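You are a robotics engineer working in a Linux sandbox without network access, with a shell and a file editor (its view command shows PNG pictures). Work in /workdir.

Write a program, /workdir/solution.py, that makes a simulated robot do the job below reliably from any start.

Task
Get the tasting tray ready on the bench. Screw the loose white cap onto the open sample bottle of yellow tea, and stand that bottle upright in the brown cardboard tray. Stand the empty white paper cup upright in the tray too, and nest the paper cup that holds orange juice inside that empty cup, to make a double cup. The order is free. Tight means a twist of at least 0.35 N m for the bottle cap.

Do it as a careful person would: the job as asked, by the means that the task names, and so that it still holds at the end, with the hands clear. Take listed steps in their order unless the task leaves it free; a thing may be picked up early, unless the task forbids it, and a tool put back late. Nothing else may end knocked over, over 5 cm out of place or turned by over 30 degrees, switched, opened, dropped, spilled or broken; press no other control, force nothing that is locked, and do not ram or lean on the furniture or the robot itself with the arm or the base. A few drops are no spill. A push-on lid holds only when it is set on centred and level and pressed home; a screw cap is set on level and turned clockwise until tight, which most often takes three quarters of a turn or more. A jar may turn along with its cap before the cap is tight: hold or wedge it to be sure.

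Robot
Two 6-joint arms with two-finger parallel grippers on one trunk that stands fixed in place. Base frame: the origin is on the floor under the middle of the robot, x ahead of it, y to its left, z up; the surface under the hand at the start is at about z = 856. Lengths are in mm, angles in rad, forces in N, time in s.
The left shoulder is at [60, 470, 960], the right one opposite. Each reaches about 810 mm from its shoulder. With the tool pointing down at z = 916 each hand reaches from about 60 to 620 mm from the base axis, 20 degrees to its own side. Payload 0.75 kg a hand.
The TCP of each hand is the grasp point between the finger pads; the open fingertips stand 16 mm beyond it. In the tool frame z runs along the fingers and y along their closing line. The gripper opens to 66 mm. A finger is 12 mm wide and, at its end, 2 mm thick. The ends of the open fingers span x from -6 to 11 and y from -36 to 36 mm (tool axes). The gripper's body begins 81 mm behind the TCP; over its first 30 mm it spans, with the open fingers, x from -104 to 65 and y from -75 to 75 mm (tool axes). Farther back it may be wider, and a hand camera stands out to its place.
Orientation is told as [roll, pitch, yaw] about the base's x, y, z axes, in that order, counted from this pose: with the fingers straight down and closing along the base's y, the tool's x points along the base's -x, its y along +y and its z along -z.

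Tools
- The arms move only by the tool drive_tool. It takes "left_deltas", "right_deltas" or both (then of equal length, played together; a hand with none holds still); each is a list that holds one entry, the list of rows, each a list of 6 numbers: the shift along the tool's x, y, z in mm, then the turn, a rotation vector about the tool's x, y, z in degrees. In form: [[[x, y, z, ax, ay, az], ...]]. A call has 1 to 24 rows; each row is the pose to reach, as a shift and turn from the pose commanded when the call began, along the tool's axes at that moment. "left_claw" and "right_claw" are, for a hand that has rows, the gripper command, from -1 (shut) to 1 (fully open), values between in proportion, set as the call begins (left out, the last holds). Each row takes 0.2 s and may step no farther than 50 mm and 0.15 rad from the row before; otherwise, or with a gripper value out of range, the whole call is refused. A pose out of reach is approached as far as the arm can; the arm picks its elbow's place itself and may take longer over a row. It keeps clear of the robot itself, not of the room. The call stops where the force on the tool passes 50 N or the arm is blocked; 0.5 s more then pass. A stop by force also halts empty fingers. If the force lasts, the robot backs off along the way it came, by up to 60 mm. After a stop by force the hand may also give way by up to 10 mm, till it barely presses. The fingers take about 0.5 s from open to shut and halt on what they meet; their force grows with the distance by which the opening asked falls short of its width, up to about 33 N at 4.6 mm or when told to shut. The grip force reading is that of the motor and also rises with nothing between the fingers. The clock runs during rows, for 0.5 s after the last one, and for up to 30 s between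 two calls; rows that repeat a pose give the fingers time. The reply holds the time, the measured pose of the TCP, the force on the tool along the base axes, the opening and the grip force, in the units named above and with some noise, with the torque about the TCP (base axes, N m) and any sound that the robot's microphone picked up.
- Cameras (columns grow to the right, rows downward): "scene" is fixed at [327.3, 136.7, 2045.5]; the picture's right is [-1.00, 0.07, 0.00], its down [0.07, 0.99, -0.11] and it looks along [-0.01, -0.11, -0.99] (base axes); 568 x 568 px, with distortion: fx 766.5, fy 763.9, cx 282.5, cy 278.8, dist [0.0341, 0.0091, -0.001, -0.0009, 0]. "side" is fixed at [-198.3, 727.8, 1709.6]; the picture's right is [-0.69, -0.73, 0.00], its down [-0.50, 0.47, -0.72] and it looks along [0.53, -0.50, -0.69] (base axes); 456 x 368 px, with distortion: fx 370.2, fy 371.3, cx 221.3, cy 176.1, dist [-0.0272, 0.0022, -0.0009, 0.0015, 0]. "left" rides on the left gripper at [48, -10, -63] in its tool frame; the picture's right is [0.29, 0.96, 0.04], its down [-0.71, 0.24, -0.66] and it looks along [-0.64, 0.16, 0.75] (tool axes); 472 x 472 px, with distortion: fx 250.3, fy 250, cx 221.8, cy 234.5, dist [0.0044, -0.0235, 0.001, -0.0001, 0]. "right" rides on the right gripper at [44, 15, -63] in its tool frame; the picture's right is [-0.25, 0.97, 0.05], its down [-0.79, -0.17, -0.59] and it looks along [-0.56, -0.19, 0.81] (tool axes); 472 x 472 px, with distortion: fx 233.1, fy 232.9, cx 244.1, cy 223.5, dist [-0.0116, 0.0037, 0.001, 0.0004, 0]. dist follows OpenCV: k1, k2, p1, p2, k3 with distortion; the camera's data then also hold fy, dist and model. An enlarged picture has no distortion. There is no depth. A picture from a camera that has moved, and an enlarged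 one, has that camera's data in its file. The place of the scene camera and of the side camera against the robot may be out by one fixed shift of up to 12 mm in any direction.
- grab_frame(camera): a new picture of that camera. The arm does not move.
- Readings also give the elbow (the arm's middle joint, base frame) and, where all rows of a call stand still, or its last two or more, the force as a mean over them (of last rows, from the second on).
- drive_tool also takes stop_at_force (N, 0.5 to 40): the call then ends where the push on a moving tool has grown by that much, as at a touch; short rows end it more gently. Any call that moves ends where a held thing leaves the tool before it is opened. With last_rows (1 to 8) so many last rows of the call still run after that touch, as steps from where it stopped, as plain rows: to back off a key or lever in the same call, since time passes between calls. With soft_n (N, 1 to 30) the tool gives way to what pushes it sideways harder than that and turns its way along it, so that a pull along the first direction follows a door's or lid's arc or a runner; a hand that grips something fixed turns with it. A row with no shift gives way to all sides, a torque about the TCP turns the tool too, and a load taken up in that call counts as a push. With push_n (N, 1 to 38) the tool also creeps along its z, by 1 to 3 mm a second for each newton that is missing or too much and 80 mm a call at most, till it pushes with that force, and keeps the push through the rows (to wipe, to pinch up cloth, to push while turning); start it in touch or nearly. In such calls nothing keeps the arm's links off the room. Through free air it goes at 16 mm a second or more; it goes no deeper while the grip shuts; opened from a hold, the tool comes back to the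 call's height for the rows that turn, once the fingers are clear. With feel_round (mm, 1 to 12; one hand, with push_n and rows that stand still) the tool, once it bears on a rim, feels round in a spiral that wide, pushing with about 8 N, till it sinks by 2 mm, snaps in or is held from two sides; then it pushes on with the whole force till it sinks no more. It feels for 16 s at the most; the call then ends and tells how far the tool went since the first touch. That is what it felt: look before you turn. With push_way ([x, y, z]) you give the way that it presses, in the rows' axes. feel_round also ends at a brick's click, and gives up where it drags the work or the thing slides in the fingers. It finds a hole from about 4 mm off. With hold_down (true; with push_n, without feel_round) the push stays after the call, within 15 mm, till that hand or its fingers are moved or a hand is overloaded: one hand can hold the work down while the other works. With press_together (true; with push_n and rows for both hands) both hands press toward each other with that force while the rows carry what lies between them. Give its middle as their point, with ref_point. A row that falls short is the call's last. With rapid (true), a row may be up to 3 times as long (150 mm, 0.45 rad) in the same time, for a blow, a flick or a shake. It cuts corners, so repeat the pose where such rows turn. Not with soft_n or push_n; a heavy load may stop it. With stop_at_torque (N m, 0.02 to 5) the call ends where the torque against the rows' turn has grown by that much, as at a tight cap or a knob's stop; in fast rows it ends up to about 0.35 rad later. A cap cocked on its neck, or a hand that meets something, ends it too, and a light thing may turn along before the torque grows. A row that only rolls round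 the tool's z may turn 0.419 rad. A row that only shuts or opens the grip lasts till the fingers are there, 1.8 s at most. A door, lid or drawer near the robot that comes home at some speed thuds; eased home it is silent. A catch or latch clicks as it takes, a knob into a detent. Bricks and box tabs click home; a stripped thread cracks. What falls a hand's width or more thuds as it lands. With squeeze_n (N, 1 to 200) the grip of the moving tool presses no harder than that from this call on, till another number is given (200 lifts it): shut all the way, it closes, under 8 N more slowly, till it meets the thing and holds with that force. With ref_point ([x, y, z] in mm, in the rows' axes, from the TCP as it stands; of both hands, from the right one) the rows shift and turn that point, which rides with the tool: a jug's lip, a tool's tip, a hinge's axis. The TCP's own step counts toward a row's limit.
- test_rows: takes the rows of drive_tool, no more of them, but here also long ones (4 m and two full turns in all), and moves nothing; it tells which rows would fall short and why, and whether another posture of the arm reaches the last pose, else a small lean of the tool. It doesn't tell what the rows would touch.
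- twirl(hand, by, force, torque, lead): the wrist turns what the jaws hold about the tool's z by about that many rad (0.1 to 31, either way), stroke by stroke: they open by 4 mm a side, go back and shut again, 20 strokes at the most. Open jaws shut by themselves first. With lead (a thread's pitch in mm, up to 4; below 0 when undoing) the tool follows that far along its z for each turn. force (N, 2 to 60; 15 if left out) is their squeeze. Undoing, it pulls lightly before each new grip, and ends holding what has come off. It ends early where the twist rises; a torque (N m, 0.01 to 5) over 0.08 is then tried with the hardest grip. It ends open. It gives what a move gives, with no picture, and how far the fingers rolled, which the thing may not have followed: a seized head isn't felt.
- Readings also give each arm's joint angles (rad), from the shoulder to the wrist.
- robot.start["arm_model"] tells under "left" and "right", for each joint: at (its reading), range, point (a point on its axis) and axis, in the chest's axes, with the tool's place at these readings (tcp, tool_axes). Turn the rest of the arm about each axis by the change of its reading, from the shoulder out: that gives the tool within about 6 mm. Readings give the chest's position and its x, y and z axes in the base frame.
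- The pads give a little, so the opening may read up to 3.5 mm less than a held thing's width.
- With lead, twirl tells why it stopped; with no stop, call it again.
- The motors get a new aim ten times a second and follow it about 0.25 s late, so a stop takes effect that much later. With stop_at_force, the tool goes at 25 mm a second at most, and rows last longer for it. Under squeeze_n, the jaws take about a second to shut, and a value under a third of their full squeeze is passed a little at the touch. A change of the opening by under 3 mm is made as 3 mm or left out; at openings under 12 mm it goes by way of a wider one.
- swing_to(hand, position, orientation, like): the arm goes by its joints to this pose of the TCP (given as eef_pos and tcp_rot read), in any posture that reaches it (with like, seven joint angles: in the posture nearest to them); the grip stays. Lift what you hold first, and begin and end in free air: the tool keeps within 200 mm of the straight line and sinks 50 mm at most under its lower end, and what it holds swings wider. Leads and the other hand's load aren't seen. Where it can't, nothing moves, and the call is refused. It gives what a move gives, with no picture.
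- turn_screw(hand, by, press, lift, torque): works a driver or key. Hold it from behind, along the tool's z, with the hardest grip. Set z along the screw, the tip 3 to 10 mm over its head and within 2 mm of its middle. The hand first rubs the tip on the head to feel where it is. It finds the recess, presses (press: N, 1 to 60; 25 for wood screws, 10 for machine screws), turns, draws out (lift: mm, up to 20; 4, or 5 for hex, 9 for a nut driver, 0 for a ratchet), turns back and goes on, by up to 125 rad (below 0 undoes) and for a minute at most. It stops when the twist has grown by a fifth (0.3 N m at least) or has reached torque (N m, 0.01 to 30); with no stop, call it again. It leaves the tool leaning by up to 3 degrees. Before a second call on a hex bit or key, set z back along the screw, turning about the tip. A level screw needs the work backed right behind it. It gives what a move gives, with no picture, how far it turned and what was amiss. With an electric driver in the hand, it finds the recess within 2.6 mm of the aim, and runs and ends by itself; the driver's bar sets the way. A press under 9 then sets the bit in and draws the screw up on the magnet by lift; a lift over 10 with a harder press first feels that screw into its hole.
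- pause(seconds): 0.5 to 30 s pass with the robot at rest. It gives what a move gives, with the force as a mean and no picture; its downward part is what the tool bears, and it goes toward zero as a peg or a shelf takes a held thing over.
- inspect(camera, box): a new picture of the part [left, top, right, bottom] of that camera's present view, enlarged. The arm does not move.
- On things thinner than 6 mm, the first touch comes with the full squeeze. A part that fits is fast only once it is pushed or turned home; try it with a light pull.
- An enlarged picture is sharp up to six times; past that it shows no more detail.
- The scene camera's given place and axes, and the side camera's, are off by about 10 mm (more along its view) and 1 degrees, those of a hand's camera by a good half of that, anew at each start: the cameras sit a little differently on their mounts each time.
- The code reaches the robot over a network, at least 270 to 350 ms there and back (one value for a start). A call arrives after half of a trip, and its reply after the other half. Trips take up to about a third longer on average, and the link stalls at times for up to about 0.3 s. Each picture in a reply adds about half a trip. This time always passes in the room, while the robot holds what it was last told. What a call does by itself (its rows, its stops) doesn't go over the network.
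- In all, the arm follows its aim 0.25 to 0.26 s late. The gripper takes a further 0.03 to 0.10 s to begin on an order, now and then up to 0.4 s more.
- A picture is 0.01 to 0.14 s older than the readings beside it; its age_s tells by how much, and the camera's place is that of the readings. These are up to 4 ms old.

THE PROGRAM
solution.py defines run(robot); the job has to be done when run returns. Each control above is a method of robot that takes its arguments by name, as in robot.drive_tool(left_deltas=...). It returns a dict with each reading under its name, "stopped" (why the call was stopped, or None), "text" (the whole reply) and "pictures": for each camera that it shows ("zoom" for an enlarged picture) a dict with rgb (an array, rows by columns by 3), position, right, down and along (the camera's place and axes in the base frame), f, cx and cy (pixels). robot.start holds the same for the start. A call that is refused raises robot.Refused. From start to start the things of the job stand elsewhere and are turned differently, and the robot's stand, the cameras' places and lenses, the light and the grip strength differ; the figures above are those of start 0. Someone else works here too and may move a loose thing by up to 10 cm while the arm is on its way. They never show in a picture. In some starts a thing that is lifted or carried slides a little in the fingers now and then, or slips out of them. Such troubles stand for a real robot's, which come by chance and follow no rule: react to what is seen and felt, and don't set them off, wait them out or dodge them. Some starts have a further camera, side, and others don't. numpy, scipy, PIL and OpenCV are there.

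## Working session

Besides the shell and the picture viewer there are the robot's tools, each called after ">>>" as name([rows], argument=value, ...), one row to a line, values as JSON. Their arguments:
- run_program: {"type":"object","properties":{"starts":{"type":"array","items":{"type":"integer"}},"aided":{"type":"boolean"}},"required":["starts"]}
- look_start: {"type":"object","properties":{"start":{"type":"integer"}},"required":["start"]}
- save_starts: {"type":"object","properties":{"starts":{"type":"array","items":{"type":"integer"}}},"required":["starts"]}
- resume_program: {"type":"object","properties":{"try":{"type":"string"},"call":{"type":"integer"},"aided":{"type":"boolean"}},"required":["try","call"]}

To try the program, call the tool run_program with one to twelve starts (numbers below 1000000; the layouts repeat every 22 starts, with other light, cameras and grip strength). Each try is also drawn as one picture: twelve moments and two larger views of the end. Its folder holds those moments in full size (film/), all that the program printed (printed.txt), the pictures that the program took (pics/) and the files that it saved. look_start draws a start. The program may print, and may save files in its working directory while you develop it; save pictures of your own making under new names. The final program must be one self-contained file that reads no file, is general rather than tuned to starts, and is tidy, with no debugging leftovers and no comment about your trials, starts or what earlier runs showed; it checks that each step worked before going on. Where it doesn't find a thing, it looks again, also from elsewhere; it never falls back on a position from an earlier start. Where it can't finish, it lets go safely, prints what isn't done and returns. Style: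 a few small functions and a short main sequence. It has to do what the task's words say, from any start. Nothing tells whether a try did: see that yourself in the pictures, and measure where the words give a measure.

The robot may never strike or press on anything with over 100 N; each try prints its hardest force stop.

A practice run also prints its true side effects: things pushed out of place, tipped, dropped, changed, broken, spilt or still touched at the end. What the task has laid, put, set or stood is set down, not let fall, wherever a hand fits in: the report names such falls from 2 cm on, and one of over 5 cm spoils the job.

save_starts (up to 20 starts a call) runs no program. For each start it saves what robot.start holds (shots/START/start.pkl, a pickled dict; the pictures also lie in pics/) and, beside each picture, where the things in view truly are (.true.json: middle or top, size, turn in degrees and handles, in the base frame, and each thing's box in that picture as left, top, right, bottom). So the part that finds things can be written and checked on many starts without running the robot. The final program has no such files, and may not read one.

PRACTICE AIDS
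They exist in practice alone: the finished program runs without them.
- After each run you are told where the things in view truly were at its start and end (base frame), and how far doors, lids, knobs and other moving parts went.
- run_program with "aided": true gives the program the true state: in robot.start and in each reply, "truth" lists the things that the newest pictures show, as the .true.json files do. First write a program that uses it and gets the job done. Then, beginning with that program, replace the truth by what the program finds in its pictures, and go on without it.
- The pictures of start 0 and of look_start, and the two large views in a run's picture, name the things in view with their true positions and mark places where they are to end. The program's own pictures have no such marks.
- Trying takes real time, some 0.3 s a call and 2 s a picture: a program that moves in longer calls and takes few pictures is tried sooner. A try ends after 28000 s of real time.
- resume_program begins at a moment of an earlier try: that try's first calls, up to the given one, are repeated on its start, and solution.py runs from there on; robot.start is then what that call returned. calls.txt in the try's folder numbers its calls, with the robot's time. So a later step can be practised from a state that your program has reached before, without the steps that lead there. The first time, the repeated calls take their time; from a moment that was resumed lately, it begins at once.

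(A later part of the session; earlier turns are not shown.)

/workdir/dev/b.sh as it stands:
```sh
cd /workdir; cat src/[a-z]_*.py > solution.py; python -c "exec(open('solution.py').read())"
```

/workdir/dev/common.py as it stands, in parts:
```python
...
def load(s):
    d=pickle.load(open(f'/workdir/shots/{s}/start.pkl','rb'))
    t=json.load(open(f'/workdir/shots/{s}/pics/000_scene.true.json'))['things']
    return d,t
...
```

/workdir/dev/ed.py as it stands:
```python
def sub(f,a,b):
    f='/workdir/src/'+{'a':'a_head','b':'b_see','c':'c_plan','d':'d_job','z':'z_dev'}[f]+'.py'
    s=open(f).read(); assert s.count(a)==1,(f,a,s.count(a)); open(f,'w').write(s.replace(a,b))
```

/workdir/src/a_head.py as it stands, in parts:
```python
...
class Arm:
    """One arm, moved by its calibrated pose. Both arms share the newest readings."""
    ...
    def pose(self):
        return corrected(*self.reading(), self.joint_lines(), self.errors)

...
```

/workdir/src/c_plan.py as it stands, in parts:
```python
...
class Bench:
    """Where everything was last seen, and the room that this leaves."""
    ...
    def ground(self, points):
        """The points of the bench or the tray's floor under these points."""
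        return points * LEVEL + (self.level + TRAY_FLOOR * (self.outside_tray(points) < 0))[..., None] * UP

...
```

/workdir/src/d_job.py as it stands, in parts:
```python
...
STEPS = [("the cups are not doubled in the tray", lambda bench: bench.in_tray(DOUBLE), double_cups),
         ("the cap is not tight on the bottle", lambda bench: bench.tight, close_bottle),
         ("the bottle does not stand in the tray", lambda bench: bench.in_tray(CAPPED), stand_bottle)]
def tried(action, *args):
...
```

```bash
cd /workdir; cat > dev/t35.py <<'E'
import sys,pickle,glob,numpy as np
def st(c,ref):
    if not c: return '-'
    return f"{np.linalg.norm(np.subtract(c[0]['centre'],ref[0]['centre'])[:2]):.0f}/{abs((c[0]['yaw']-ref[0]['yaw']+180)%360-180):.0f}t{c[0]['tilt']},{c[-1]['tilt']}"
for f in sorted(glob.glob(f'/workdir/runs/{int(sys.argv[1]):03d}_*/cycles.pkl')):
    print(f.split('/')[3])
    for o in pickle.load(open(f,'rb')):
        s0=o['s0']; w=np.array(o['sig'])
        print(f" {o['n']} dz{o['dz']} tl{o['tl']} s{o['style']}{'K' if o['stuck'] else ' '} dw{np.ptp(w[:,0]):.1f} g{w[:,1].max():.1f} gap{s0[-1]['centre'][2]-s0[0]['centre'][2]:.0f} t{s0[0]['tilt']},{s0[-1]['tilt']} |",st(o['s1'],s0),st(o['s2'],s0),st(o['s3'],s0),'HOP' if o['hop'] else '')
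E
python dev/t35.py 40
```

```text
040_start35
 99 dz1 tl4 s0  dw0.0 g5.8 gap22 t5,5 | - 3/1t0,0 3/1t0,0 
 121 dz1 tl4 s0  dw0.0 g4.5 gap22 t7,7 | - 8/2t0,0 8/2t0,0 
 145 dz7 tl4 s0  dw0.0 g5.0 gap30 t2,6 | - 2/2t0,0 2/2t0,0 
 167 dz4 tl2 s1  dw0.0 g6.5 gap28 t0,2 | 0/3t0,0 0/3t0,0 0/3t0,0 
 193 dz4 tl0 s1  dw0.0 g5.3 gap26 t0,1 | 0/1t0,0 0/1t0,0 0/1t0,0 
 220 dz1 tl2 s0  dw0.0 g5.9 gap23 t1,2 | - 0/0t0,0 0/0t0,0 
 246 dz7 tl2 s1  dw0.4 g4.8 gap28 t2,2 | 2/2t0,0 2/2t0,0 2/2t0,0 
 276 dz7 tl2 s1  dw0.0 g6.0 gap27 t2,4 | 31/11t0,1 31/11t0,1 31/11t0,1 
 303 dz7 tl2 s0  dw0.0 g4.6 gap31 t0,1 | - 3/1t0,0 3/1t0,0 
 328 dz7 tl4 s1  dw0.4 g4.3 gap29 t1,4 | 56/26t0,1 56/26t0,1 56/26t0,1 
040_start38
 97 dz4 tl2 s0  dw6.7 g7.2 gap26 t0,3 | - 0/0t0,0 0/0t0,0 
 122 dz4 tl4 s1  dw0.0 g3.4 gap27 t0,3 | 0/0t0,0 0/0t0,0 0/0t0,0 
 147 dz4 tl4 s1  dw2.3 g10.9 gap23 t1,3 | 0/2t0,0 0/2t0,0 0/2t0,0 
 171 dz4 tl2 s0  dw0.0 g3.7 gap26 t2,2 | - 0/1t0,0 0/1t0,0 
 194 dz1 tl4 s1  dw4.6 g6.5 gap25 t0,1 | 1/12t3,4 12/50t82,83 11/47t82,83 HOP
040_start41
 99 dz4 tl0 s1  dw0.0 g3.3 gap28 t0,1 | 3/2t0,0 3/2t0,0 3/2t0,0 
 129 dz1 tl4 s1  dw0.9 g5.1 gap25 t2,3 | 8/6t1,2 8/6t1,2 8/6t1,2 
 157 dz1 tl0 s0  dw0.7 g6.1 gap23 t1,1 | - 0/1t0,0 0/1t0,0 
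 182 dz4 tl4 s0  dw0.0 g3.4 gap24 t3,3 | - 1/1t0,0 1/1t0,0 
 202 dz7 tl0 s1  dw0.0 g3.5 gap29 t0,2 | 1/1t0,0 1/1t0,0 1/1t0,0 
 227 dz4 tl2 s0  dw0.0 g4.3 gap25 t1,2 | - 1/1t0,0 1/1t0,0 
 248 dz1 tl4 s0  dw5.6 g8.3 gap24 t2,2 | - 8/12t0,1 8/12t0,1 
 274 dz1 tl2 s1  dw0.0 g3.7 gap24 t1,2 | 1/2t0,0 1/2t0,0 1/2t0,0 
 301 dz4 tl4 s1  dw0.1 g3.5 gap26 t2,3 | 0/1t0,0 0/1t0,0 0/1t0,0 
 325 dz4 tl0 s0  dw0.4 g4.3 gap26 t0,0 | - 1/0t0,0 1/0t0,0 
 347 dz1 tl4 s1  dw0.4 g4.9 gap24 t1,3 | 1/1t0,0 1/1t0,0 1/1t0,0 
 375 dz7 tl0 s0  dw0.0 g3.5 gap28 t0,2 | - 1/0t0,0 1/0t0,0 
 398 dz7 tl2 s1  dw0.0 g3.3 gap29 t0,3 | 14/14t30,30 14/14t30,30 14/14t30,30 HOP
040_start43
 108 dz1 tl2 s0  dw4.5 g7.5 gap23 t0,0 | - 0/0t0,0 0/0t0,0 
 137 dz1 tl0 s0  dw1.4 g7.7 gap20 t0,1 | - 1/0t0,0 1/0t0,0 
 162 dz7 tl4 s0  dw0.0 g4.4 gap30 t0,3 | - 0/0t0,0 0/0t0,0 
 190 dz7 tl4 s1  dw0.0 g4.4 gap31 t0,3 | 1/0t0,0 1/0t0,0 1/0t0,0 
 222 dz1 tl2 s1  dw0.8 g5.9 gap24 t0,2 | 2/1t0,0 2/1t0,0 2/1t0,0 
 251 dz1 tl4 s0  dw0.0 g3.6 gap25 t1,4 | - 1/1t0,0 1/1t0,0 
 276 dz7 tl2 s1  dw0.0 g4.3 gap29 t0,3 | 29/22t0,0 29/22t0,0 29/22t0,0 
 305 dz4 tl4 s1  dw0.0 g4.7 gap26 t0,2 | 1/1t0,0 1/1t0,0 1/1t0,0 
 332 dz7 tl2 s0  dw0.3 g3.7 gap29 t0,2 | - 0/0t0,0 0/0t0,0 
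 353 dz1 tl2 s0  dw0.0 g4.4 gap23 t0,1 | - 0/1t0,0 0/1t0,0 
 373 dz7 tl4 s0  dw0.0 g4.1 gap29 t2,4 | - 1/2t0,0 1/2t0,0 
 395 dz7 tl4 s0  dw0.0 g4.5 gap29 t2,6 | - 0/0t0,0 0/0t0,0 
 415 dz7 tl2 s1  dw0.3 g5.1 gap31 t0,3 | 1/0t0,0 1/0t0,0 1/0t0,0 
 448 dz4 tl2 s0  dw0.0 g3.6 gap26 t1,3 | - 0/1t0,0 0/1t0,0 
 473 dz7 tl0 s1  dw0.0 g4.6 gap30 t0,1 | 1/1t0,0 1/1t0,0 1/1t0,0 
 497 dz4 tl0 s0  dw0.3 g4.6 gap23 t2,2 | - 0/0t0,0 0/0t0,0 
 519 dz7 tl4 s1  dw0.6 g5.1 gap31 t0,1 | 1/2t0,0 1/2t0,0 1/2t0,0 
 552 dz4 tl0 s1  dw0.0 g3.9 gap28 t0,2 | 4/0t0,0 4/0t0,0 4/0t0,0 
 586 dz1 tl2 s1  dw0.0 g4.4 gap24 t1,2 | 1/1t0,0 1/1t0,0 1/1t0,0 
 610 dz4 tl2 s1  dw0.0 g4.8 gap29 t0,1 | 1/0t0,0 1/0t0,0 1/0t0,0 
040_start44
 108 dz1 tl2 s0  dw1.4 g6.8 gap22 t1,1 | - 0/0t0,0 0/0t0,0 
 132 dz1 tl2 s1  dw5.9 g9.0 gap20 t0,1 | 1/0t0,0 1/0t0,0 1/0t0,0 
 159 dz1 tl0 s1  dw11.8 g8.1 gap21 t0,1 | 0/0t0,0 0/0t0,0 0/0t0,0 
 188 dz7 tl0 s0  dw0.0 g3.9 gap28 t0,1 | - 0/1t0,0 0/1t0,0 
 210 dz1 tl0 s1  dw7.1 g10.2 gap22 t0,2 | 0/1t0,0 0/1t0,0 0/1t0,0 
 243 dz7 tl0 s1  dw0.0 g4.3 gap26 t0,2 | 2/3t0,0 2/3t0,0 2/3t0,0 
 273 dz7 tl4 s1  dw0.0 g5.7 gap27 t0,4 | 1/6t0,1 1/6t0,1 1/6t0,1 
 307 dz4 tl2 s0  dw0.4 g4.6 gap24 t2,2 | - 7/83t4,4 76/136t82,82 HOP
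040_start48
 106 dz1 tl0 s0  dw0.0 g5.1 gap24 t1,1 | - 0/1t0,0 0/1t0,0 
 130 dz1 tl2 s0  dw0.0 g4.8 gap23 t1,2 | - 1/0t0,0 1/0t0,0 
 151 dz1 tl4 s0  dw0.0 g4.9 gap24 t2,5 | - 1/0t0,0 1/0t0,0 
 174 dz4 tl2 s0  dw0.0 g4.5 gap29 t0,3 | - 2/6t0,0 2/6t0,0 
 197 dz7 tl2 s0  dw0.0 g4.6 gap30 t0,2 | - 807/91t82,82 782/152t82,82 HOP
040_start63
 101 dz7 tl4 s0  dw0.0 g3.6 gap29 t0,4 | - 4/4t0,0 4/4t0,0 
 125 dz4 tl2 s0  dw1.1 g6.8 gap25 t1,2 | - 3/8t0,0 3/8t0,0 
 146 dz4 tl2 s0  dw1.1 g7.5 gap26 t0,2 | - 0/1t0,0 0/1t0,0 
 168 dz1 tl0 s1  dw6.1 g8.9 gap22 t0,0 | 1/1t0,0 1/1t0,0 1/1t0,0 
 198 dz4 tl2 s1  dw1.1 g7.4 gap23 t0,1 | 2/1t0,0 2/1t0,0 2/1t0,0 
 228 dz7 tl4 s1  dw0.0 g4.0 gap28 t0,4 | 3/1t0,0 3/1t0,0 3/1t0,0 
 256 dz1 tl4 s0  dw6.9 g9.5 gap22 t2,2 | - 0/0t0,0 0/0t0,0 
 281 dz1 tl0 s1  dw5.7 g7.2 gap22 t0,0 | 2/0t0,0 2/0t0,0 2/0t0,0 
 309 dz4 tl0 s1  dw0.0 g3.5 gap25 t0,0 | 1/1t0,0 1/1t0,0 1/1t0,0 
 334 dz1 tl0 s1  dw0.8 g5.3 gap22 t0,1 | 1/1t0,0 1/1t0,0 1/1t0,0 
 360 dz7 tl2 s1  dw0.4 g3.7 gap26 t0,2 | 0/2t0,0 0/2t0,0 0/2t0,0 
 386 dz7 tl2 s0  dw0.0 g4.4 gap27 t0,1 | - 3/0t0,0 3/0t0,0 
 408 dz1 tl4 s1  dw11.4 g8.3 gap19 t0,0 | 0/0t0,0 0/0t0,0 0/0t0,0 
 430 dz4 tl4 s1  dw0.0 g3.3 gap25 t0,6 | 4/1t0,0 4/1t0,0 4/1t0,0 
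 457 dz1 tl2 s0  dw7.2 g8.4 gap22 t0,2 | - 0/0t0,0 0/0t0,0 
 481 dz4 tl0 s1  dw0.4 g4.1 gap25 t0,2 | 4/3t0,0 4/3t0,0 4/3t0,0 
 510 dz1 tl4 s1  dw8.8 g9.2 gap23 t2,4 | 2/0t0,0 2/0t0,0 2/0t0,0 
 538 dz7 tl2 s1  dw0.0 g4.1 gap29 t0,2 | 2/0t0,0 2/0t0,0 2/0t0,0 
 568 dz7 tl4 s0  dw12.1 g8.0 gap25 t2,3 | - 68/2t0,1 68/2t0,1 
 590 dz7 tl0 s0  dw0.3 g3.7 gap25 t1,1 | - 5/70t0,0 5/70t0,0 
040_start87
 118 dz1 tl0 s0  dw0.6 g5.0 gap23 t0,1 | - 0/0t0,1 0/0t0,1 
 143 dz1 tl4 s0  dw1.0 g7.0 gap24 t1,4 | - 14/3t5,5 36/127t0,0 HOP
 169 dz7 tl4 s0  dw0.1 g3.7 gap32 t2,2 | - 1/2t0,0 1/2t0,0 
 194 dz4 tl0 s0  dw0.1 g4.1 gap26 t0,1 | - 0/1t0,0 0/1t0,0 
 220 dz4 tl2 s1  dw0.3 g3.9 gap29 t0,2 | 0/0t0,0 0/0t0,0 0/0t0,0 
 254 dz7 tl4 s0  dw0.1 g3.7 gap29 t0,1 | - 0/0t0,0 0/0t0,0 
 280 dz4 tl4 s1  dw0.1 g4.4 gap29 t0,4 | 2/3t0,0 1/3t0,0 1/3t0,0 
 310 dz7 tl2 s1  dw0.0 g3.4 gap31 t3,1 | 0/0t0,0 0/0t0,0 0/0t0,0 
 335 dz4 tl0 s0  dw0.0 g3.7 gap27 t1,1 | - 1/0t0,0 1/0t0,0 
 369 dz1 tl4 s0  dw0.2 g4.4 gap25 t0,2 | - 1/2t0,0 1/2t0,0 
 392 dz1 tl2 s1  dw0.2 g4.7 gap23 t2,2 | 1/2t0,0 1/2t0,0 1/2t0,0 
 419 dz1 tl4 s0  dw2.4 g8.6 gap23 t1,2 | - 0/0t1,1 0/0t1,1 
 442 dz1 tl0 s0  dw0.3 g4.9 gap24 t2,2 | - 1/0t1,1 1/0t1,1 
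 466 dz7 tl0 s1  dw0.0 g3.9 gap31 t1,1 | 4/1t1,1 4/1t1,1 4/1t1,1 
 495 dz7 tl0 s0  dw0.0 g3.8 gap31 t0,0 | - 1/0t0,0 1/0t0,0 
 520 dz7 tl4 s0  dw0.0 g4.0 gap30 t0,3 | - 1/1t0,0 1/1t0,0 
 543 dz7 tl4 s1  dw0.0 g4.6 gap32 t2,4 | 4/7t0,0 4/7t0,0 4/7t0,0 
 577 dz7 tl4 s0  dw0.0 g3.2 gap30 t1,4 | - 1/1t0,0 1/1t0,0 
 600 dz1 tl0 s1  dw0.3 g4.9 gap24 t2,2 | 2/11t0,0 2/11t0,0 2/11t0,0 
 627 dz1 tl4 s0  dw2.3 g6.2 gap22 t3,3 | - 3/1t0,0 3/1t0,0 
```

```bash
cd /workdir && cat > dev/t36.py <<'E'
import sys,pickle,glob,numpy as np
np.set_printoptions(suppress=True,precision=2,linewidth=200)
R=[]
for f in sorted(glob.glob(f'/workdir/runs/040_*/cycles.pkl')):
    for o in pickle.load(open(f,'rb')):
        s0,s3=o['s0'],o['s3']; w=np.array(o['sig'])
        ev=np.linalg.norm(np.subtract(s3[0]['centre'],s0[0]['centre'])[:2])>7 or abs((s3[0]['yaw']-s0[0]['yaw']+180)%360-180)>10
        R.append((s0[1]['yaw']-s0[0]['yaw'],s3[-1]['yaw']-s3[0]['yaw'],s3[-1]['centre'][2]-s3[0]['centre'][2],np.ptp(w[:,0]),ev,s3[-1]['tilt'],s0[-1]['centre'][2]-s0[0]['centre'][2]))
R=np.array(R,float); ok=R[:,5]<3
for N in range(4,33):
    z=np.exp(1j*np.radians(R[:,0])*N); z3=np.exp(1j*np.radians(R[ok,1])*N); g=R[ok,2]-R[ok,2].mean(); d=(R[:,3]>1)-np.mean(R[:,3]>1); e=R[:,4]-R[:,4].mean()
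    print(N,'rest %.2f'%abs(z3.mean()),'gap %.2f'%(abs((z3*g).mean())/g.std()),'dw %.2f'%(abs((z*d).mean())/d.std()),'ev %.2f'%(abs((z*e).mean())/e.std()))
print(np.unique(R[ok,2],return_counts=True))
print(pickle.load(open(f,'rb'))[0]['s3'])
E
python dev/t36.py
```

```text
4 rest 0.63 gap 0.20 dw 0.20 ev 0.02
5 rest 0.42 gap 0.49 dw 0.11 ev 0.07
6 rest 0.38 gap 0.32 dw 0.02 ev 0.09
7 rest 0.10 gap 0.58 dw 0.26 ev 0.05
8 rest 0.31 gap 0.38 dw 0.07 ev 0.08
9 rest 0.48 gap 0.43 dw 0.10 ev 0.09
10 rest 0.50 gap 0.22 dw 0.18 ev 0.07
11 rest 0.40 gap 0.53 dw 0.23 ev 0.08
12 rest 0.27 gap 0.37 dw 0.13 ev 0.15
13 rest 0.32 gap 0.35 dw 0.07 ev 0.05
14 rest 0.75 gap 0.19 dw 0.11 ev 0.05
15 rest 0.49 gap 0.43 dw 0.15 ev 0.08
16 rest 0.23 gap 0.42 dw 0.19 ev 0.04
17 rest 0.24 gap 0.35 dw 0.15 ev 0.03
18 rest 0.63 gap 0.33 dw 0.20 ev 0.08
19 rest 0.45 gap 0.44 dw 0.13 ev 0.05
20 rest 0.32 gap 0.44 dw 0.11 ev 0.14
21 rest 0.20 gap 0.41 dw 0.25 ev 0.05
22 rest 0.20 gap 0.47 dw 0.14 ev 0.10
23 rest 0.56 gap 0.33 dw 0.14 ev 0.09
24 rest 0.42 gap 0.37 dw 0.08 ev 0.12
25 rest 0.44 gap 0.40 dw 0.18 ev 0.07
26 rest 0.20 gap 0.44 dw 0.08 ev 0.10
27 rest 0.50 gap 0.19 dw 0.10 ev 0.06
28 rest 0.41 gap 0.37 dw 0.13 ev 0.06
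29 rest 0.45 gap 0.29 dw 0.11 ev 0.08
30 rest 0.20 gap 0.44 dw 0.21 ev 0.11
31 rest 0.16 gap 0.26 dw 0.13 ev 0.06
32 rest 0.47 gap 0.46 dw 0.22 ev 0.13
(array([22., 23., 24., 25.]), array([ 8, 18, 46, 25]))
[{'name': 'paper tasting cup', 'centre': [391.0, 61.0, 894.0], 'size': [59.0, 58.0, 66.0], 'yaw': -169.0, 'tilt': 0, 'foot_top_z': [861.0, 927.0]}, {'name': 'paper tasting cup', 'centre': [391.0, 61.0, 918.0], 'size': [59.0, 58.0, 66.0], 'yaw': -67.0, 'tilt': 1, 'foot_top_z': [885.0, 952.0]}]
```

```bash
cd /workdir/dev && python - <<'E'
from ed import sub
sub('d','''def run(robot):
    readings, bench = dict(robot.start), Bench()
    arms = [Arm(robot, side, readings) for side in ("left", "right")]
    failed = []
    for attempt in range(9):
        if not tried(look_around, bench, arms, 30 * (attempt // 2 % 3)):
            continue
        to_do = [step for _, done, step in STEPS if not done(bench) and failed.count(step) < 3]
        if not to_do:
            break
        for step in to_do:
            if not tried(step, bench, *arms) & tried(clear_hands, bench, arms):
                failed.append(step)
                break
''','''def work(bench, arms):
    """Look, and do the steps that are still missing, till a look shows them all done."""
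    failed = []
    for attempt in range(9):
        if not tried(look_around, bench, arms, 30 * (attempt // 2 % 3)):
            continue
        to_do = [step for _, done, step in STEPS if not done(bench) and failed.count(step) < 3]
        if not to_do:
            return
        for step in to_do:
            worked = tried(step, bench, *arms)
            if not any(tried(clear_hands, bench, arms) for _ in range(3)):
                return
            if not worked:
                failed.append(step)
                break


def run(robot):
    readings, bench = dict(robot.start), Bench()
    arms = [Arm(robot, side, readings) for side in ("left", "right")]
    work(bench, arms)
    for arm in arms:
        if arm.load:
            place, axes = arm.pose()
            tried(lower, arm, bench.ground(place), axes)
''')
E
cd .. && sh dev/b.sh
```

```text
(no output)
```

>>> run_program(starts=[100,101,102,103,104,105,106,107,108,109,110,111], aided=true)

```text
start 100: the program ran to its end; ended at 437 s after 254 calls; force stops 0; side effects: none; picture: runs/041_start100/film.png
truly, at the start (base frame, mm): tea sample bottle middle [404.0, 323.0, 941.0], turned 142.0 degrees; delivery tray top [422.0, 20.0, 872.0], turned 11.0 degrees; paper tasting cup middle [320.0, -220.0, 901.0], turned -152.0 degrees; paper tasting cup middle [474.0, -208.0, 901.0], turned -82.0 degrees; bottle cap middle [347.0, 212.0, 876.0], turned -72.0 degrees; cardboard delivery tray middle [422.0, 20.0, 896.0], turned 11.0 degrees; stationery drawer middle [343.0, 160.0, 741.0], slid to 0.0 (shut 0.0, open 330.0); delivery card middle [559.0, -100.0, 867.0], turned -102.0 degrees; spares drawer middle [336.0, -234.0, 741.0], slid to 0.0 (shut 0.0, open 330.0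); sponge middle [478.0, -378.0, 884.0]
truly, at the end (base frame, mm): tea sample bottle middle [440.0, 52.0, 945.0], turned 107.0 degrees; delivery tray top [422.0, 20.0, 872.0], turned 11.0 degrees; paper tasting cup middle [371.0, -9.0, 905.0], turned -138.0 degrees; paper tasting cup middle [371.0, -9.0, 930.0], turned -59.0 degrees; sponge middle [478.0, -378.0, 884.0]; bottle cap middle [440.0, 52.0, 1013.0], turned 179.0 degrees; bottle cap middle [619.0, 565.0, 1065.0], turned -91.0 degrees; spares drawer middle [336.0, -234.0, 741.0], slid to 0.0 (shut 0.0, open 330.0); tag drawer middle [350.0, 553.0, 741.0], slid to 0.0 (shut 0.0, open 330.0); bottle cap middle [580.0, 665.0, 1060.0], turned -101.0 degrees
truly, parts that move: stationery drawer slides from 0 (shut) to 330 (open) mm: 0 at the start, 0 to 0 on the way, 0 at the end; spares drawer slides from 0 (shut) to 330 (open) mm: 0 at the start, 0 to 0 on the way, 0 at the end; print button slides from 0 (shut) to 3 (open) mm: -0 at the start, -0 to -0 on the way, -0 at the end; sticker roll lid turns from 0 (shut) to 105 (open) degrees: -0 at the start, -0 to -0 on the way, -0 at the end; kitchen scale tare button slides from 0 (shut) to 2 (open) mm: -0 at the start, -0 to -0 on the way, -0 at the end; power button slides from 0 (shut) to 3 (open) mm: -0 at the start, -0 to -0 on the way, -0 at the end; tag drawer slides from 0 (shut) to 330 (open) mm: 0 at the start, 0 to 0 on the way, 0 at the end

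start 101: the program ran to its end; ended at 546 s after 338 calls; force stops 0; side effects: tea sample tipped; spilled 195 ml or g; tea sample was dropped, not set down; something was spilt; tea sample bottle was let fall 11 cm into its place; picture: runs/041_start101/film.png
truly, at the start (base frame, mm): tea sample bottle middle [461.0, 296.0, 937.0], turned -61.0 degrees; delivery tray top [460.0, 118.0, 868.0], turned 0.0 degrees; paper tasting cup middle [361.0, -103.0, 897.0], turned -177.0 degrees; paper tasting cup middle [332.0, -19.0, 897.0], turned -159.0 degrees; bottle cap middle [351.0, 245.0, 872.0], turned -126.0 degrees; cardboard delivery tray middle [460.0, 118.0, 893.0], turned 0.0 degrees; sponge middle [580.0, -335.0, 880.0]; stationery drawer middle [389.0, 246.0, 737.0], slid to 0.0 (shut 0.0, open 330.0)
truly, at the end (base frame, mm): tea sample bottle middle [518.0, 205.0, 891.0], turned 51.0 degrees; delivery tray top [463.0, 88.0, 868.0], turned -16.0 degrees; paper tasting cup middle [401.0, 70.0, 901.0], turned 153.0 degrees; paper tasting cup middle [401.0, 70.0, 927.0], turned -143.0 degrees; bottle cap middle [351.0, 245.0, 872.0], turned -126.0 degrees; sponge middle [580.0, -335.0, 880.0]; stationery drawer middle [389.0, 246.0, 737.0], slid to 0.0 (shut 0.0, open 330.0); cardboard delivery tray middle [463.0, 88.0, 893.0], turned -16.0 degrees
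truly, parts that move: stationery drawer slides from 0 (shut) to 330 (open) mm: 0 at the start, 0 to 0 on the way, 0 at the end; spares drawer slides from 0 (shut) to 330 (open) mm: 0 at the start, 0 to 0 on the way, 0 at the end; sticker roll lid turns from 0 (shut) to 105 (open) degrees: -0 at the start, -0 to -0 on the way, -0 at the end; print button slides from 0 (shut) to 3 (open) mm: -0 at the start, -0 to -0 on the way, -0 at the end; power button slides from 0 (shut) to 3 (open) mm: -0 at the start, -0 to -0 on the way, -0 at the end; kitchen scale tare button slides from 0 (shut) to 2 (open) mm: -0 at the start, -0 to -0 on the way, -0 at the end; tag drawer slides from 0 (shut) to 330 (open) mm: 0 at the start, 0 to 0 on the way, 0 at the end
setback: the left hand was held up (stopped in row 9 (left hand): the held thing left the tool; the commanded pose is now the measured one)
setback: the bottle was not found
setback: the bottle was not found
setback: its cap is not tight
setback: its cap is not tight
setback: its cap is not tight
not done: the cap is not tight on the bottle
not done: the bottle does not stand in the tray

start 102: the program ran to its end; ended at 534 s after 327 calls; force stops 0; side effects: tea sample tipped; tea sample was dropped, not set down; picture: runs/041_start102/film.png
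truly, at the start (base frame, mm): tea sample bottle middle [419.0, 33.0, 938.0], turned -65.0 degrees; delivery tray top [429.0, -100.0, 869.0], turned -12.0 degrees; paper tasting cup middle [348.0, -302.0, 898.0], turned -49.0 degrees; paper tasting cup middle [464.0, -321.0, 898.0], turned -125.0 degrees; bottle cap middle [315.0, 37.0, 873.0], turned -108.0 degrees; cardboard delivery tray middle [429.0, -100.0, 894.0], turned -12.0 degrees; stationery drawer middle [377.0, 12.0, 738.0], slid to 0.0 (shut 0.0, open 330.0); delivery card middle [600.0, -229.0, 865.0], turned -99.0 degrees
truly, at the end (base frame, mm): tea sample bottle middle [422.0, 53.0, 892.0], turned -144.0 degrees; delivery tray top [429.0, -100.0, 869.0], turned -12.0 degrees; paper tasting cup middle [448.0, -132.0, 902.0], turned -25.0 degrees; paper tasting cup middle [448.0, -132.0, 926.0], turned -106.0 degrees; bottle cap middle [612.0, 519.0, 1057.0], turned -101.0 degrees; bottle cap middle [650.0, 418.0, 1062.0], turned -91.0 degrees; spares drawer middle [372.0, -381.0, 738.0], slid to 0.0 (shut 0.0, open 330.0); tag drawer middle [382.0, 405.0, 738.0], slid to 0.0 (shut 0.0, open 330.0); orange juice bottle middle [612.0, 519.0, 963.0], turned -101.0 degrees; cardboard delivery tray middle [429.0, -100.0, 894.0], turned -12.0 degrees; oolong tea bottle middle [650.0, 418.0, 966.0], turned -91.0 degrees; bottle cap middle [633.0, 619.0, 1062.0], turned -76.0 degrees
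truly, parts that move: stationery drawer slides from 0 (shut) to 330 (open) mm: 0 at the start, 0 to 0 on the way, 0 at the end; spares drawer slides from 0 (shut) to 330 (open) mm: 0 at the start, 0 to 0 on the way, 0 at the end; tag drawer slides from 0 (shut) to 330 (open) mm: 0 at the start, 0 to 0 on the way, 0 at the end; power button slides from 0 (shut) to 3 (open) mm: -0 at the start, -0 to -0 on the way, -0 at the end; kitchen scale tare button slides from 0 (shut) to 2 (open) mm: -0 at the start, -0 to -0 on the way, -0 at the end; print button slides from 0 (shut) to 3 (open) mm: -0 at the start, -0 to -0 on the way, -0 at the end; sticker roll lid turns from 0 (shut) to 105 (open) degrees: -0 at the start, -0 to -0 on the way, -0 at the end
setback: the left hand was held up (stopped in row 8 (left hand): the held thing left the tool; the commanded pose is now the measured one)
setback: the capped bottle was not found
setback: the capped bottle was not found
not done: the bottle does not stand in the tray

start 103: the program ran to its end; ended at 791 s after 493 calls; force stops 0; side effects: cup tipped; cup tipped; spilled 14 ml or g; something was spilt; picture: runs/041_start103/film.png
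truly, at the start (base frame, mm): tea sample bottle middle [457.0, 242.0, 931.0], turned 174.0 degrees; delivery tray top [468.0, -20.0, 862.0], turned 10.0 degrees; paper tasting cup middle [356.0, -231.0, 891.0], turned 95.0 degrees; paper tasting cup middle [459.0, -155.0, 891.0], turned -9.0 degrees; cardboard delivery tray middle [468.0, -20.0, 885.0], turned 10.0 degrees; bottle cap middle [573.0, 620.0, 1050.0], turned -96.0 degrees; bottle cap middle [586.0, 722.0, 1055.0], turned -71.0 degrees; bottle cap middle [345.0, 177.0, 866.0], turned -130.0 degrees; orange juice bottle middle [573.0, 620.0, 957.0], turned -96.0 degrees; peach tea bottle middle [586.0, 722.0, 959.0], turned -71.0 degrees; bottle cap middle [621.0, 524.0, 1055.0], turned -86.0 degrees; delivery card middle [613.0, -188.0, 858.0], turned -81.0 degrees; oolong tea bottle middle [621.0, 524.0, 959.0], turned -86.0 degrees; stationery drawer middle [383.0, 95.0, 732.0], slid to 0.0 (shut 0.0, open 330.0); spares drawer middle [411.0, -297.0, 732.0], slid to 0.0 (shut 0.0, open 330.0)
truly, at the end (base frame, mm): tea sample bottle middle [512.0, 12.0, 935.0], turned -176.0 degrees; delivery tray top [467.0, -18.0, 862.0], turned 9.0 degrees; paper tasting cup middle [412.0, -32.0, 886.0], turned 8.0 degrees; paper tasting cup middle [408.0, -7.0, 889.0], turned -143.0 degrees; bottle cap middle [621.0, 524.0, 1055.0], turned -86.0 degrees; bottle cap middle [573.0, 620.0, 1050.0], turned -96.0 degrees; tag drawer middle [354.0, 488.0, 732.0], slid to 0.0 (shut 0.0, open 330.0); spares drawer middle [411.0, -297.0, 732.0], slid to 0.0 (shut 0.0, open 330.0); oolong tea bottle middle [621.0, 524.0, 959.0], turned -86.0 degrees
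truly, parts that move: stationery drawer slides from 0 (shut) to 330 (open) mm: 0 at the start, 0 to 0 on the way, 0 at the end; spares drawer slides from 0 (shut) to 330 (open) mm: 0 at the start, 0 to 0 on the way, 0 at the end; tag drawer slides from 0 (shut) to 330 (open) mm: 0 at the start, 0 to 0 on the way, 0 at the end; kitchen scale tare button slides from 0 (shut) to 2 (open) mm: -0 at the start, -0 to -0 on the way, -0 at the end; power button slides from 0 (shut) to 3 (open) mm: -0 at the start, -0 to -0 on the way, -0 at the end; print button slides from 0 (shut) to 3 (open) mm: -0 at the start, -0 to -0 on the way, -0 at the end
setback: the empty cup was not found
setback: the empty cup was not found
setback: the empty cup was not found
setback: the capped bottle was not found
setback: the capped bottle was not found
not done: the cups are not doubled in the tray

start 104: the program ran to its end; ended at 457 s after 267 calls; force stops 0; side effects: none; picture: runs/041_start104/film.png
truly, at the start (base frame, mm): tea sample bottle middle [481.0, 246.0, 940.0], turned 25.0 degrees; delivery tray top [524.0, 44.0, 871.0], turned 3.0 degrees; paper tasting cup middle [431.0, -138.0, 900.0], turned 176.0 degrees; paper tasting cup middle [404.0, -234.0, 900.0], turned -23.0 degrees; bottle cap middle [391.0, 232.0, 875.0], turned -34.0 degrees; cardboard delivery tray middle [524.0, 44.0, 895.0], turned 3.0 degrees; stationery drawer middle [435.0, 144.0, 740.0], slid to 0.0 (shut 0.0, open 330.0)
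truly, at the end (base frame, mm): tea sample bottle middle [535.0, 71.0, 944.0], turned -5.0 degrees; delivery tray top [524.0, 44.0, 871.0], turned 3.0 degrees; paper tasting cup middle [462.0, 21.0, 904.0], turned -159.0 degrees; paper tasting cup middle [463.0, 21.0, 929.0], turned -5.0 degrees; bottle cap middle [535.0, 71.0, 1012.0], turned -157.0 degrees; tag drawer middle [390.0, 535.0, 740.0], slid to 0.0 (shut 0.0, open 330.0)
truly, parts that move: stationery drawer slides from 0 (shut) to 330 (open) mm: 0 at the start, 0 to 0 on the way, 0 at the end; spares drawer slides from 0 (shut) to 330 (open) mm: 0 at the start, 0 to 0 on the way, 0 at the end; tag drawer slides from 0 (shut) to 330 (open) mm: 0 at the start, 0 to 0 on the way, 0 at the end; kitchen scale tare button slides from 0 (shut) to 2 (open) mm: -0 at the start, -0 to -0 on the way, -0 at the end; power button slides from 0 (shut) to 3 (open) mm: -0 at the start, -0 to -0 on the way, -0 at the end

start 105: the program ran to its end; ended at 476 s after 278 calls; force stops 0; side effects: none; picture: runs/041_start105/film.png
truly, at the start (base frame, mm): tea sample bottle middle [433.0, 310.0, 941.0], turned -131.0 degrees; delivery tray top [461.0, 19.0, 872.0], turned -13.0 degrees; paper tasting cup middle [373.0, -110.0, 901.0], turned -35.0 degrees; paper tasting cup middle [421.0, -179.0, 901.0], turned -118.0 degrees; bottle cap middle [334.0, 266.0, 876.0], turned -48.0 degrees; cardboard delivery tray middle [461.0, 19.0, 897.0], turned -13.0 degrees; sponge middle [530.0, -403.0, 884.0]; stationery drawer middle [407.0, 158.0, 741.0], slid to 0.0 (shut 0.0, open 330.0)
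truly, at the end (base frame, mm): tea sample bottle middle [405.0, 61.0, 945.0], turned -161.0 degrees; delivery tray top [461.0, 20.0, 872.0], turned -13.0 degrees; paper tasting cup middle [466.0, -8.0, 905.0], turned 22.0 degrees; paper tasting cup middle [466.0, -8.0, 930.0], turned -110.0 degrees; bottle cap middle [405.0, 61.0, 1013.0], turned 2.0 degrees; sponge middle [530.0, -403.0, 884.0]; spares drawer middle [391.0, -235.0, 741.0], slid to 0.0 (shut 0.0, open 330.0)
truly, parts that move: stationery drawer slides from 0 (shut) to 330 (open) mm: 0 at the start, 0 to 0 on the way, 0 at the end; spares drawer slides from 0 (shut) to 330 (open) mm: 0 at the start, 0 to 0 on the way, 0 at the end; tag drawer slides from 0 (shut) to 330 (open) mm: 0 at the start, 0 to 0 on the way, 0 at the end; print button slides from 0 (shut) to 3 (open) mm: -0 at the start, -0 to -0 on the way, -0 at the end; power button slides from 0 (shut) to 3 (open) mm: -0 at the start, -0 to -0 on the way, -0 at the end; kitchen scale tare button slides from 0 (shut) to 2 (open) mm: -0 at the start, -0 to -0 on the way, -0 at the end; sticker roll lid turns from 0 (shut) to 105 (open) degrees: -0 at the start, -0 to -0 on the way, -0 at the end

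start 106: the program ran to its end; ended at 397 s after 244 calls; force stops 0; side effects: none; picture: runs/041_start106/film.png
truly, at the start (base frame, mm): tea sample bottle middle [419.0, 245.0, 932.0], turned 144.0 degrees; delivery tray top [420.0, -69.0, 863.0], turned -9.0 degrees; paper tasting cup middle [328.0, -236.0, 892.0], turned -44.0 degrees; paper tasting cup middle [433.0, -270.0, 892.0], turned 113.0 degrees; bottle cap middle [303.0, 94.0, 867.0], turned -34.0 degrees; cardboard delivery tray middle [420.0, -69.0, 887.0], turned -9.0 degrees; delivery card middle [522.0, -153.0, 859.0], turned -23.0 degrees; stationery drawer middle [342.0, 70.0, 733.0], slid to 0.0 (shut 0.0, open 330.0); spares drawer middle [352.0, -323.0, 733.0], slid to 0.0 (shut 0.0, open 330.0); sponge middle [571.0, -421.0, 875.0]
truly, at the end (base frame, mm): tea sample bottle middle [371.0, -32.0, 936.0], turned 113.0 degrees; delivery tray top [419.0, -70.0, 863.0], turned -9.0 degrees; paper tasting cup middle [427.0, -98.0, 896.0], turned -29.0 degrees; paper tasting cup middle [427.0, -98.0, 921.0], turned 131.0 degrees; bottle cap middle [371.0, -32.0, 1005.0], turned -161.0 degrees; sponge middle [571.0, -421.0, 875.0]; oolong tea bottle middle [599.0, 487.0, 960.0], turned -88.0 degrees; spares drawer middle [352.0, -323.0, 733.0], slid to 0.0 (shut 0.0, open 330.0); tag drawer middle [331.0, 463.0, 733.0], slid to 0.0 (shut 0.0, open 330.0); orange juice bottle middle [556.0, 586.0, 958.0], turned -98.0 degrees; cardboard delivery tray middle [419.0, -69.0, 887.0], turned -9.0 degrees; delivery card middle [522.0, -153.0, 859.0], turned -23.0 degrees; bottle cap middle [573.0, 687.0, 1057.0], turned -73.0 degrees
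truly, parts that move: stationery drawer slides from 0 (shut) to 330 (open) mm: 0 at the start, 0 to 0 on the way, 0 at the end; spares drawer slides from 0 (shut) to 330 (open) mm: 0 at the start, 0 to 0 on the way, 0 at the end; tag drawer slides from 0 (shut) to 330 (open) mm: 0 at the start, 0 to 0 on the way, 0 at the end; print button slides from 0 (shut) to 3 (open) mm: -0 at the start, -0 to -0 on the way, -0 at the end; power button slides from 0 (shut) to 3 (open) mm: -0 at the start, -0 to -0 on the way, -0 at the end; kitchen scale tare button slides from 0 (shut) to 2 (open) mm: -0 at the start, -0 to -0 on the way, -0 at the end; sticker roll lid turns from 0 (shut) to 105 (open) degrees: -0 at the start, -0 to -0 on the way, -0 at the end

start 107: the program ran to its end; ended at 465 s after 281 calls; force stops 0; side effects: none; picture: runs/041_start107/film.png
truly, at the start (base frame, mm): tea sample bottle middle [498.0, 171.0, 942.0], turned -78.0 degrees; delivery tray top [448.0, -122.0, 873.0], turned -13.0 degrees; paper tasting cup middle [416.0, -241.0, 902.0], turned -99.0 degrees; paper tasting cup middle [327.0, -366.0, 902.0], turned 50.0 degrees; cardboard delivery tray middle [448.0, -122.0, 898.0], turned -13.0 degrees; bottle cap middle [720.0, 589.0, 1066.0], turned -81.0 degrees; bottle cap middle [690.0, 492.0, 1061.0], turned -106.0 degrees; peach tea bottle middle [720.0, 589.0, 970.0], turned -81.0 degrees; orange juice bottle middle [690.0, 492.0, 967.0], turned -106.0 degrees; bottle cap middle [414.0, 34.0, 877.0], turned -82.0 degrees; bottle cap middle [719.0, 388.0, 1066.0], turned -96.0 degrees
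truly, at the end (base frame, mm): tea sample bottle middle [403.0, -78.0, 946.0], turned -64.0 degrees; delivery tray top [448.0, -121.0, 873.0], turned -13.0 degrees; paper tasting cup middle [457.0, -155.0, 906.0], turned -94.0 degrees; paper tasting cup middle [456.0, -154.0, 931.0], turned 65.0 degrees; bottle cap middle [403.0, -78.0, 1014.0], turned -104.0 degrees; cardboard delivery tray middle [448.0, -121.0, 898.0], turned -13.0 degrees; spares drawer middle [371.0, -383.0, 742.0], slid to 0.0 (shut 0.0, open 330.0); sponge middle [564.0, -518.0, 885.0]; tag drawer middle [451.0, 399.0, 742.0], slid to 0.0 (shut 0.0, open 330.0)
truly, parts that move: spares drawer slides from 0 (shut) to 330 (open) mm: 0 at the start, 0 to 0 on the way, 0 at the end; tag drawer slides from 0 (shut) to 330 (open) mm: 0 at the start, 0 to 0 on the way, 0 at the end; kitchen scale tare button slides from 0 (shut) to 2 (open) mm: -0 at the start, -0 to -0 on the way, -0 at the end; stationery drawer slides from 0 (shut) to 330 (open) mm: 0 at the start, 0 to 0 on the way, 0 at the end; print button slides from 0 (shut) to 3 (open) mm: -0 at the start, -0 to -0 on the way, -0 at the end; power button slides from 0 (shut) to 3 (open) mm: -0 at the start, -0 to -0 on the way, -0 at the end; sticker roll lid turns from 0 (shut) to 105 (open) degrees: -0 at the start, -0 to -0 on the way, -0 at the end

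start 108: the program ran to its end; ended at 442 s after 270 calls; force stops 0; side effects: none; picture: runs/041_start108/film.png
truly, at the start (base frame, mm): tea sample bottle middle [436.0, 256.0, 929.0], turned 17.0 degrees; delivery tray top [457.0, -11.0, 859.0], turned 8.0 degrees; paper tasting cup middle [370.0, -219.0, 889.0], turned 131.0 degrees; paper tasting cup middle [455.0, -163.0, 889.0], turned -12.0 degrees; bottle cap middle [567.0, 722.0, 1053.0], turned -70.0 degrees; bottle cap middle [556.0, 621.0, 1048.0], turned -95.0 degrees; peach tea bottle middle [567.0, 722.0, 957.0], turned -70.0 degrees; orange juice bottle middle [556.0, 621.0, 954.0], turned -95.0 degrees; cardboard delivery tray middle [457.0, -11.0, 883.0], turned 8.0 degrees; bottle cap middle [302.0, 186.0, 864.0], turned -43.0 degrees; delivery card middle [578.0, -165.0, 856.0], turned -48.0 degrees; tag drawer middle [340.0, 483.0, 729.0], slid to 0.0 (shut 0.0, open 330.0); spares drawer middle [414.0, -300.0, 729.0], slid to 0.0 (shut 0.0, open 330.0)
truly, at the end (base frame, mm): tea sample bottle middle [483.0, 13.0, 932.0], turned -13.0 degrees; delivery tray top [457.0, -11.0, 859.0], turned 8.0 degrees; paper tasting cup middle [401.0, -45.0, 892.0], turned 149.0 degrees; paper tasting cup middle [401.0, -45.0, 917.0], turned 0.0 degrees; bottle cap middle [556.0, 621.0, 1048.0], turned -95.0 degrees; tag drawer middle [340.0, 483.0, 729.0], slid to 0.0 (shut 0.0, open 330.0); oolong tea bottle middle [606.0, 525.0, 957.0], turned -85.0 degrees; spares drawer middle [414.0, -300.0, 729.0], slid to 0.0 (shut 0.0, open 330.0); orange juice bottle middle [556.0, 621.0, 954.0], turned -95.0 degrees; bottle cap middle [483.0, 13.0, 1001.0], turned 158.0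 degrees
truly, parts that move: tag drawer slides from 0 (shut) to 330 (open) mm: 0 at the start, 0 to 0 on the way, 0 at the end; spares drawer slides from 0 (shut) to 330 (open) mm: 0 at the start, 0 to 0 on the way, 0 at the end; kitchen scale tare button slides from 0 (shut) to 2 (open) mm: -0 at the start, -0 to -0 on the way, -0 at the end; power button slides from 0 (shut) to 3 (open) mm: -0 at the start, -0 to -0 on the way, -0 at the end; print button slides from 0 (shut) to 3 (open) mm: -0 at the start, -0 to -0 on the way, -0 at the end; stationery drawer slides from 0 (shut) to 330 (open) mm: 0 at the start, 0 to 0 on the way, 0 at the end

start 109: the program ran to its end; ended at 492 s after 286 calls; force stops 0; side effects: none; picture: runs/041_start109/film.png
truly, at the start (base frame, mm): tea sample bottle middle [535.0, 302.0, 930.0], turned 136.0 degrees; delivery tray top [455.0, 90.0, 861.0], turned -1.0 degrees; paper tasting cup middle [379.0, -209.0, 890.0], turned 162.0 degrees; paper tasting cup middle [469.0, -111.0, 890.0], turned -98.0 degrees; bottle cap middle [338.0, 297.0, 865.0], turned -48.0 degrees; cardboard delivery tray middle [455.0, 90.0, 884.0], turned -1.0 degrees; delivery card middle [614.0, -73.0, 857.0], turned -78.0 degrees; spares drawer middle [398.0, -213.0, 731.0], slid to 0.0 (shut 0.0, open 330.0); stationery drawer middle [381.0, 180.0, 731.0], slid to 0.0 (shut 0.0, open 330.0); kitchen scale tare button middle [652.0, 30.0, 876.0], slid to -0.0 (shut 0.0, open 2.0)
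truly, at the end (base frame, mm): tea sample bottle middle [486.0, 115.0, 934.0], turned 108.0 degrees; delivery tray top [455.0, 90.0, 861.0], turned -1.0 degrees; paper tasting cup middle [403.0, 67.0, 894.0], turned 170.0 degrees; paper tasting cup middle [403.0, 67.0, 919.0], turned -66.0 degrees; bottle cap middle [486.0, 115.0, 1002.0], turned -168.0 degrees; cardboard delivery tray middle [455.0, 90.0, 884.0], turned -1.0 degrees; bottle cap middle [587.0, 699.0, 1049.0], turned -98.0 degrees
truly, parts that move: spares drawer slides from 0 (shut) to 330 (open) mm: 0 at the start, 0 to 0 on the way, 0 at the end; stationery drawer slides from 0 (shut) to 330 (open) mm: 0 at the start, 0 to 0 on the way, 0 at the end; kitchen scale tare button slides from 0 (shut) to 2 (open) mm: -0 at the start, -0 to -0 on the way, -0 at the end; tag drawer slides from 0 (shut) to 330 (open) mm: 0 at the start, 0 to 0 on the way, 0 at the end; sticker roll lid turns from 0 (shut) to 105 (open) degrees: -0 at the start, -0 to -0 on the way, -0 at the end; print button slides from 0 (shut) to 3 (open) mm: -0 at the start, -0 to -0 on the way, -0 at the end; power button slides from 0 (shut) to 3 (open) mm: -0 at the start, -0 to -0 on the way, -0 at the end
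setback: the empty cup is not where it was expected

start 110: the program ran to its end; ended at 439 s after 255 calls; force stops 0; side effects: none; picture: runs/041_start110/film.png
truly, at the start (base frame, mm): tea sample bottle middle [491.0, 264.0, 929.0], turned -98.0 degrees; delivery tray top [467.0, 33.0, 861.0], turned -15.0 degrees; paper tasting cup middle [326.0, -186.0, 889.0], turned 69.0 degrees; paper tasting cup middle [495.0, -265.0, 889.0], turned 23.0 degrees; bottle cap middle [382.0, 214.0, 864.0], turned -98.0 degrees; cardboard delivery tray middle [467.0, 33.0, 886.0], turned -15.0 degrees; delivery card middle [580.0, -132.0, 856.0], turned -71.0 degrees; spares drawer middle [376.0, -246.0, 730.0], slid to 0.0 (shut 0.0, open 330.0); stationery drawer middle [385.0, 147.0, 730.0], slid to 0.0 (shut 0.0, open 330.0)
truly, at the end (base frame, mm): tea sample bottle middle [477.0, 67.0, 934.0], turned -117.0 degrees; delivery tray top [467.0, 33.0, 861.0], turned -15.0 degrees; paper tasting cup middle [394.0, 21.0, 894.0], turned 78.0 degrees; paper tasting cup middle [394.0, 21.0, 919.0], turned 53.0 degrees; bottle cap middle [477.0, 67.0, 1002.0], turned 141.0 degrees; spares drawer middle [376.0, -246.0, 730.0], slid to 0.0 (shut 0.0, open 330.0); sponge middle [614.0, -414.0, 872.0]; bottle cap middle [662.0, 551.0, 1054.0], turned -91.0 degrees
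truly, parts that move: spares drawer slides from 0 (shut) to 330 (open) mm: 0 at the start, 0 to 0 on the way, 0 at the end; stationery drawer slides from 0 (shut) to 330 (open) mm: 0 at the start, 0 to 0 on the way, 0 at the end; tag drawer slides from 0 (shut) to 330 (open) mm: 0 at the start, 0 to 0 on the way, 0 at the end; print button slides from 0 (shut) to 3 (open) mm: -0 at the start, -0 to -0 on the way, -0 at the end; kitchen scale tare button slides from 0 (shut) to 2 (open) mm: -0 at the start, -0 to -0 on the way, -0 at the end; power button slides from 0 (shut) to 3 (open) mm: -0 at the start, -0 to -0 on the way, -0 at the end; sticker roll lid turns from 0 (shut) to 105 (open) degrees: -0 at the start, -0 to -0 on the way, -0 at the end

start 111: the program ran to its end; ended at 735 s after 439 calls; force stops 0; side effects: none; picture: runs/041_start111/film.png
truly, at the start (base frame, mm): tea sample bottle middle [485.0, 227.0, 929.0], turned 162.0 degrees; delivery tray top [451.0, 49.0, 860.0], turned 11.0 degrees; paper tasting cup middle [325.0, -157.0, 889.0], turned 125.0 degrees; paper tasting cup middle [446.0, -145.0, 889.0], turned 9.0 degrees; bottle cap middle [571.0, 688.0, 1048.0], turned -98.0 degrees; bottle cap middle [586.0, 789.0, 1053.0], turned -73.0 degrees; cardboard delivery tray middle [451.0, 49.0, 885.0], turned 11.0 degrees; orange juice bottle middle [571.0, 688.0, 954.0], turned -98.0 degrees; peach tea bottle middle [586.0, 789.0, 957.0], turned -73.0 degrees; bottle cap middle [615.0, 590.0, 1053.0], turned -88.0 degrees; delivery card middle [555.0, -50.0, 856.0], turned -75.0 degrees; oolong tea bottle middle [615.0, 590.0, 957.0], turned -88.0 degrees; bottle cap middle [327.0, 264.0, 864.0],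 turned -38.0 degrees; spares drawer middle [382.0, -224.0, 729.0], slid to 0.0 (shut 0.0, open 330.0); tag drawer middle [348.0, 561.0, 729.0], slid to 0.0 (shut 0.0, open 330.0); kitchen scale tare button middle [654.0, -115.0, 874.0], slid to -0.0 (shut 0.0, open 2.0)
truly, at the end (base frame, mm): tea sample bottle middle [308.0, 152.0, 929.0], turned 130.0 degrees; delivery tray top [452.0, 52.0, 860.0], turned 10.0 degrees; paper tasting cup middle [434.0, 25.0, 893.0], turned 108.0 degrees; paper tasting cup middle [434.0, 25.0, 918.0], turned 58.0 degrees; bottle cap middle [374.0, 148.0, 864.0], turned -124.0 degrees; bottle cap middle [615.0, 590.0, 1053.0], turned -88.0 degrees; spares drawer middle [382.0, -224.0, 729.0], slid to 0.0 (shut 0.0, open 330.0)
truly, parts that move: spares drawer slides from 0 (shut) to 330 (open) mm: 0 at the start, 0 to 0 on the way, 0 at the end; tag drawer slides from 0 (shut) to 330 (open) mm: 0 at the start, 0 to 0 on the way, 0 at the end; kitchen scale tare button slides from 0 (shut) to 2 (open) mm: -0 at the start, -0 to -0 on the way, -0 at the end; stationery drawer slides from 0 (shut) to 330 (open) mm: 0 at the start, 0 to 0 on the way, 0 at the end; print button slides from 0 (shut) to 3 (open) mm: -0 at the start, -0 to -0 on the way, -0 at the end; power button slides from 0 (shut) to 3 (open) mm: -0 at the start, -0 to -0 on the way, -0 at the end; sticker roll lid turns from 0 (shut) to 105 (open) degrees: -0 at the start, -0 to -0 on the way, -0 at the end
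setback: the cap is not in the left hand
setback: the bottle was not found
setback: the bottle was not found
setback: its cap is not tight
setback: its cap is not tight
setback: its cap is not tight
not done: the cap is not tight on the bottle
not done: the bottle does not stand in the tray
```

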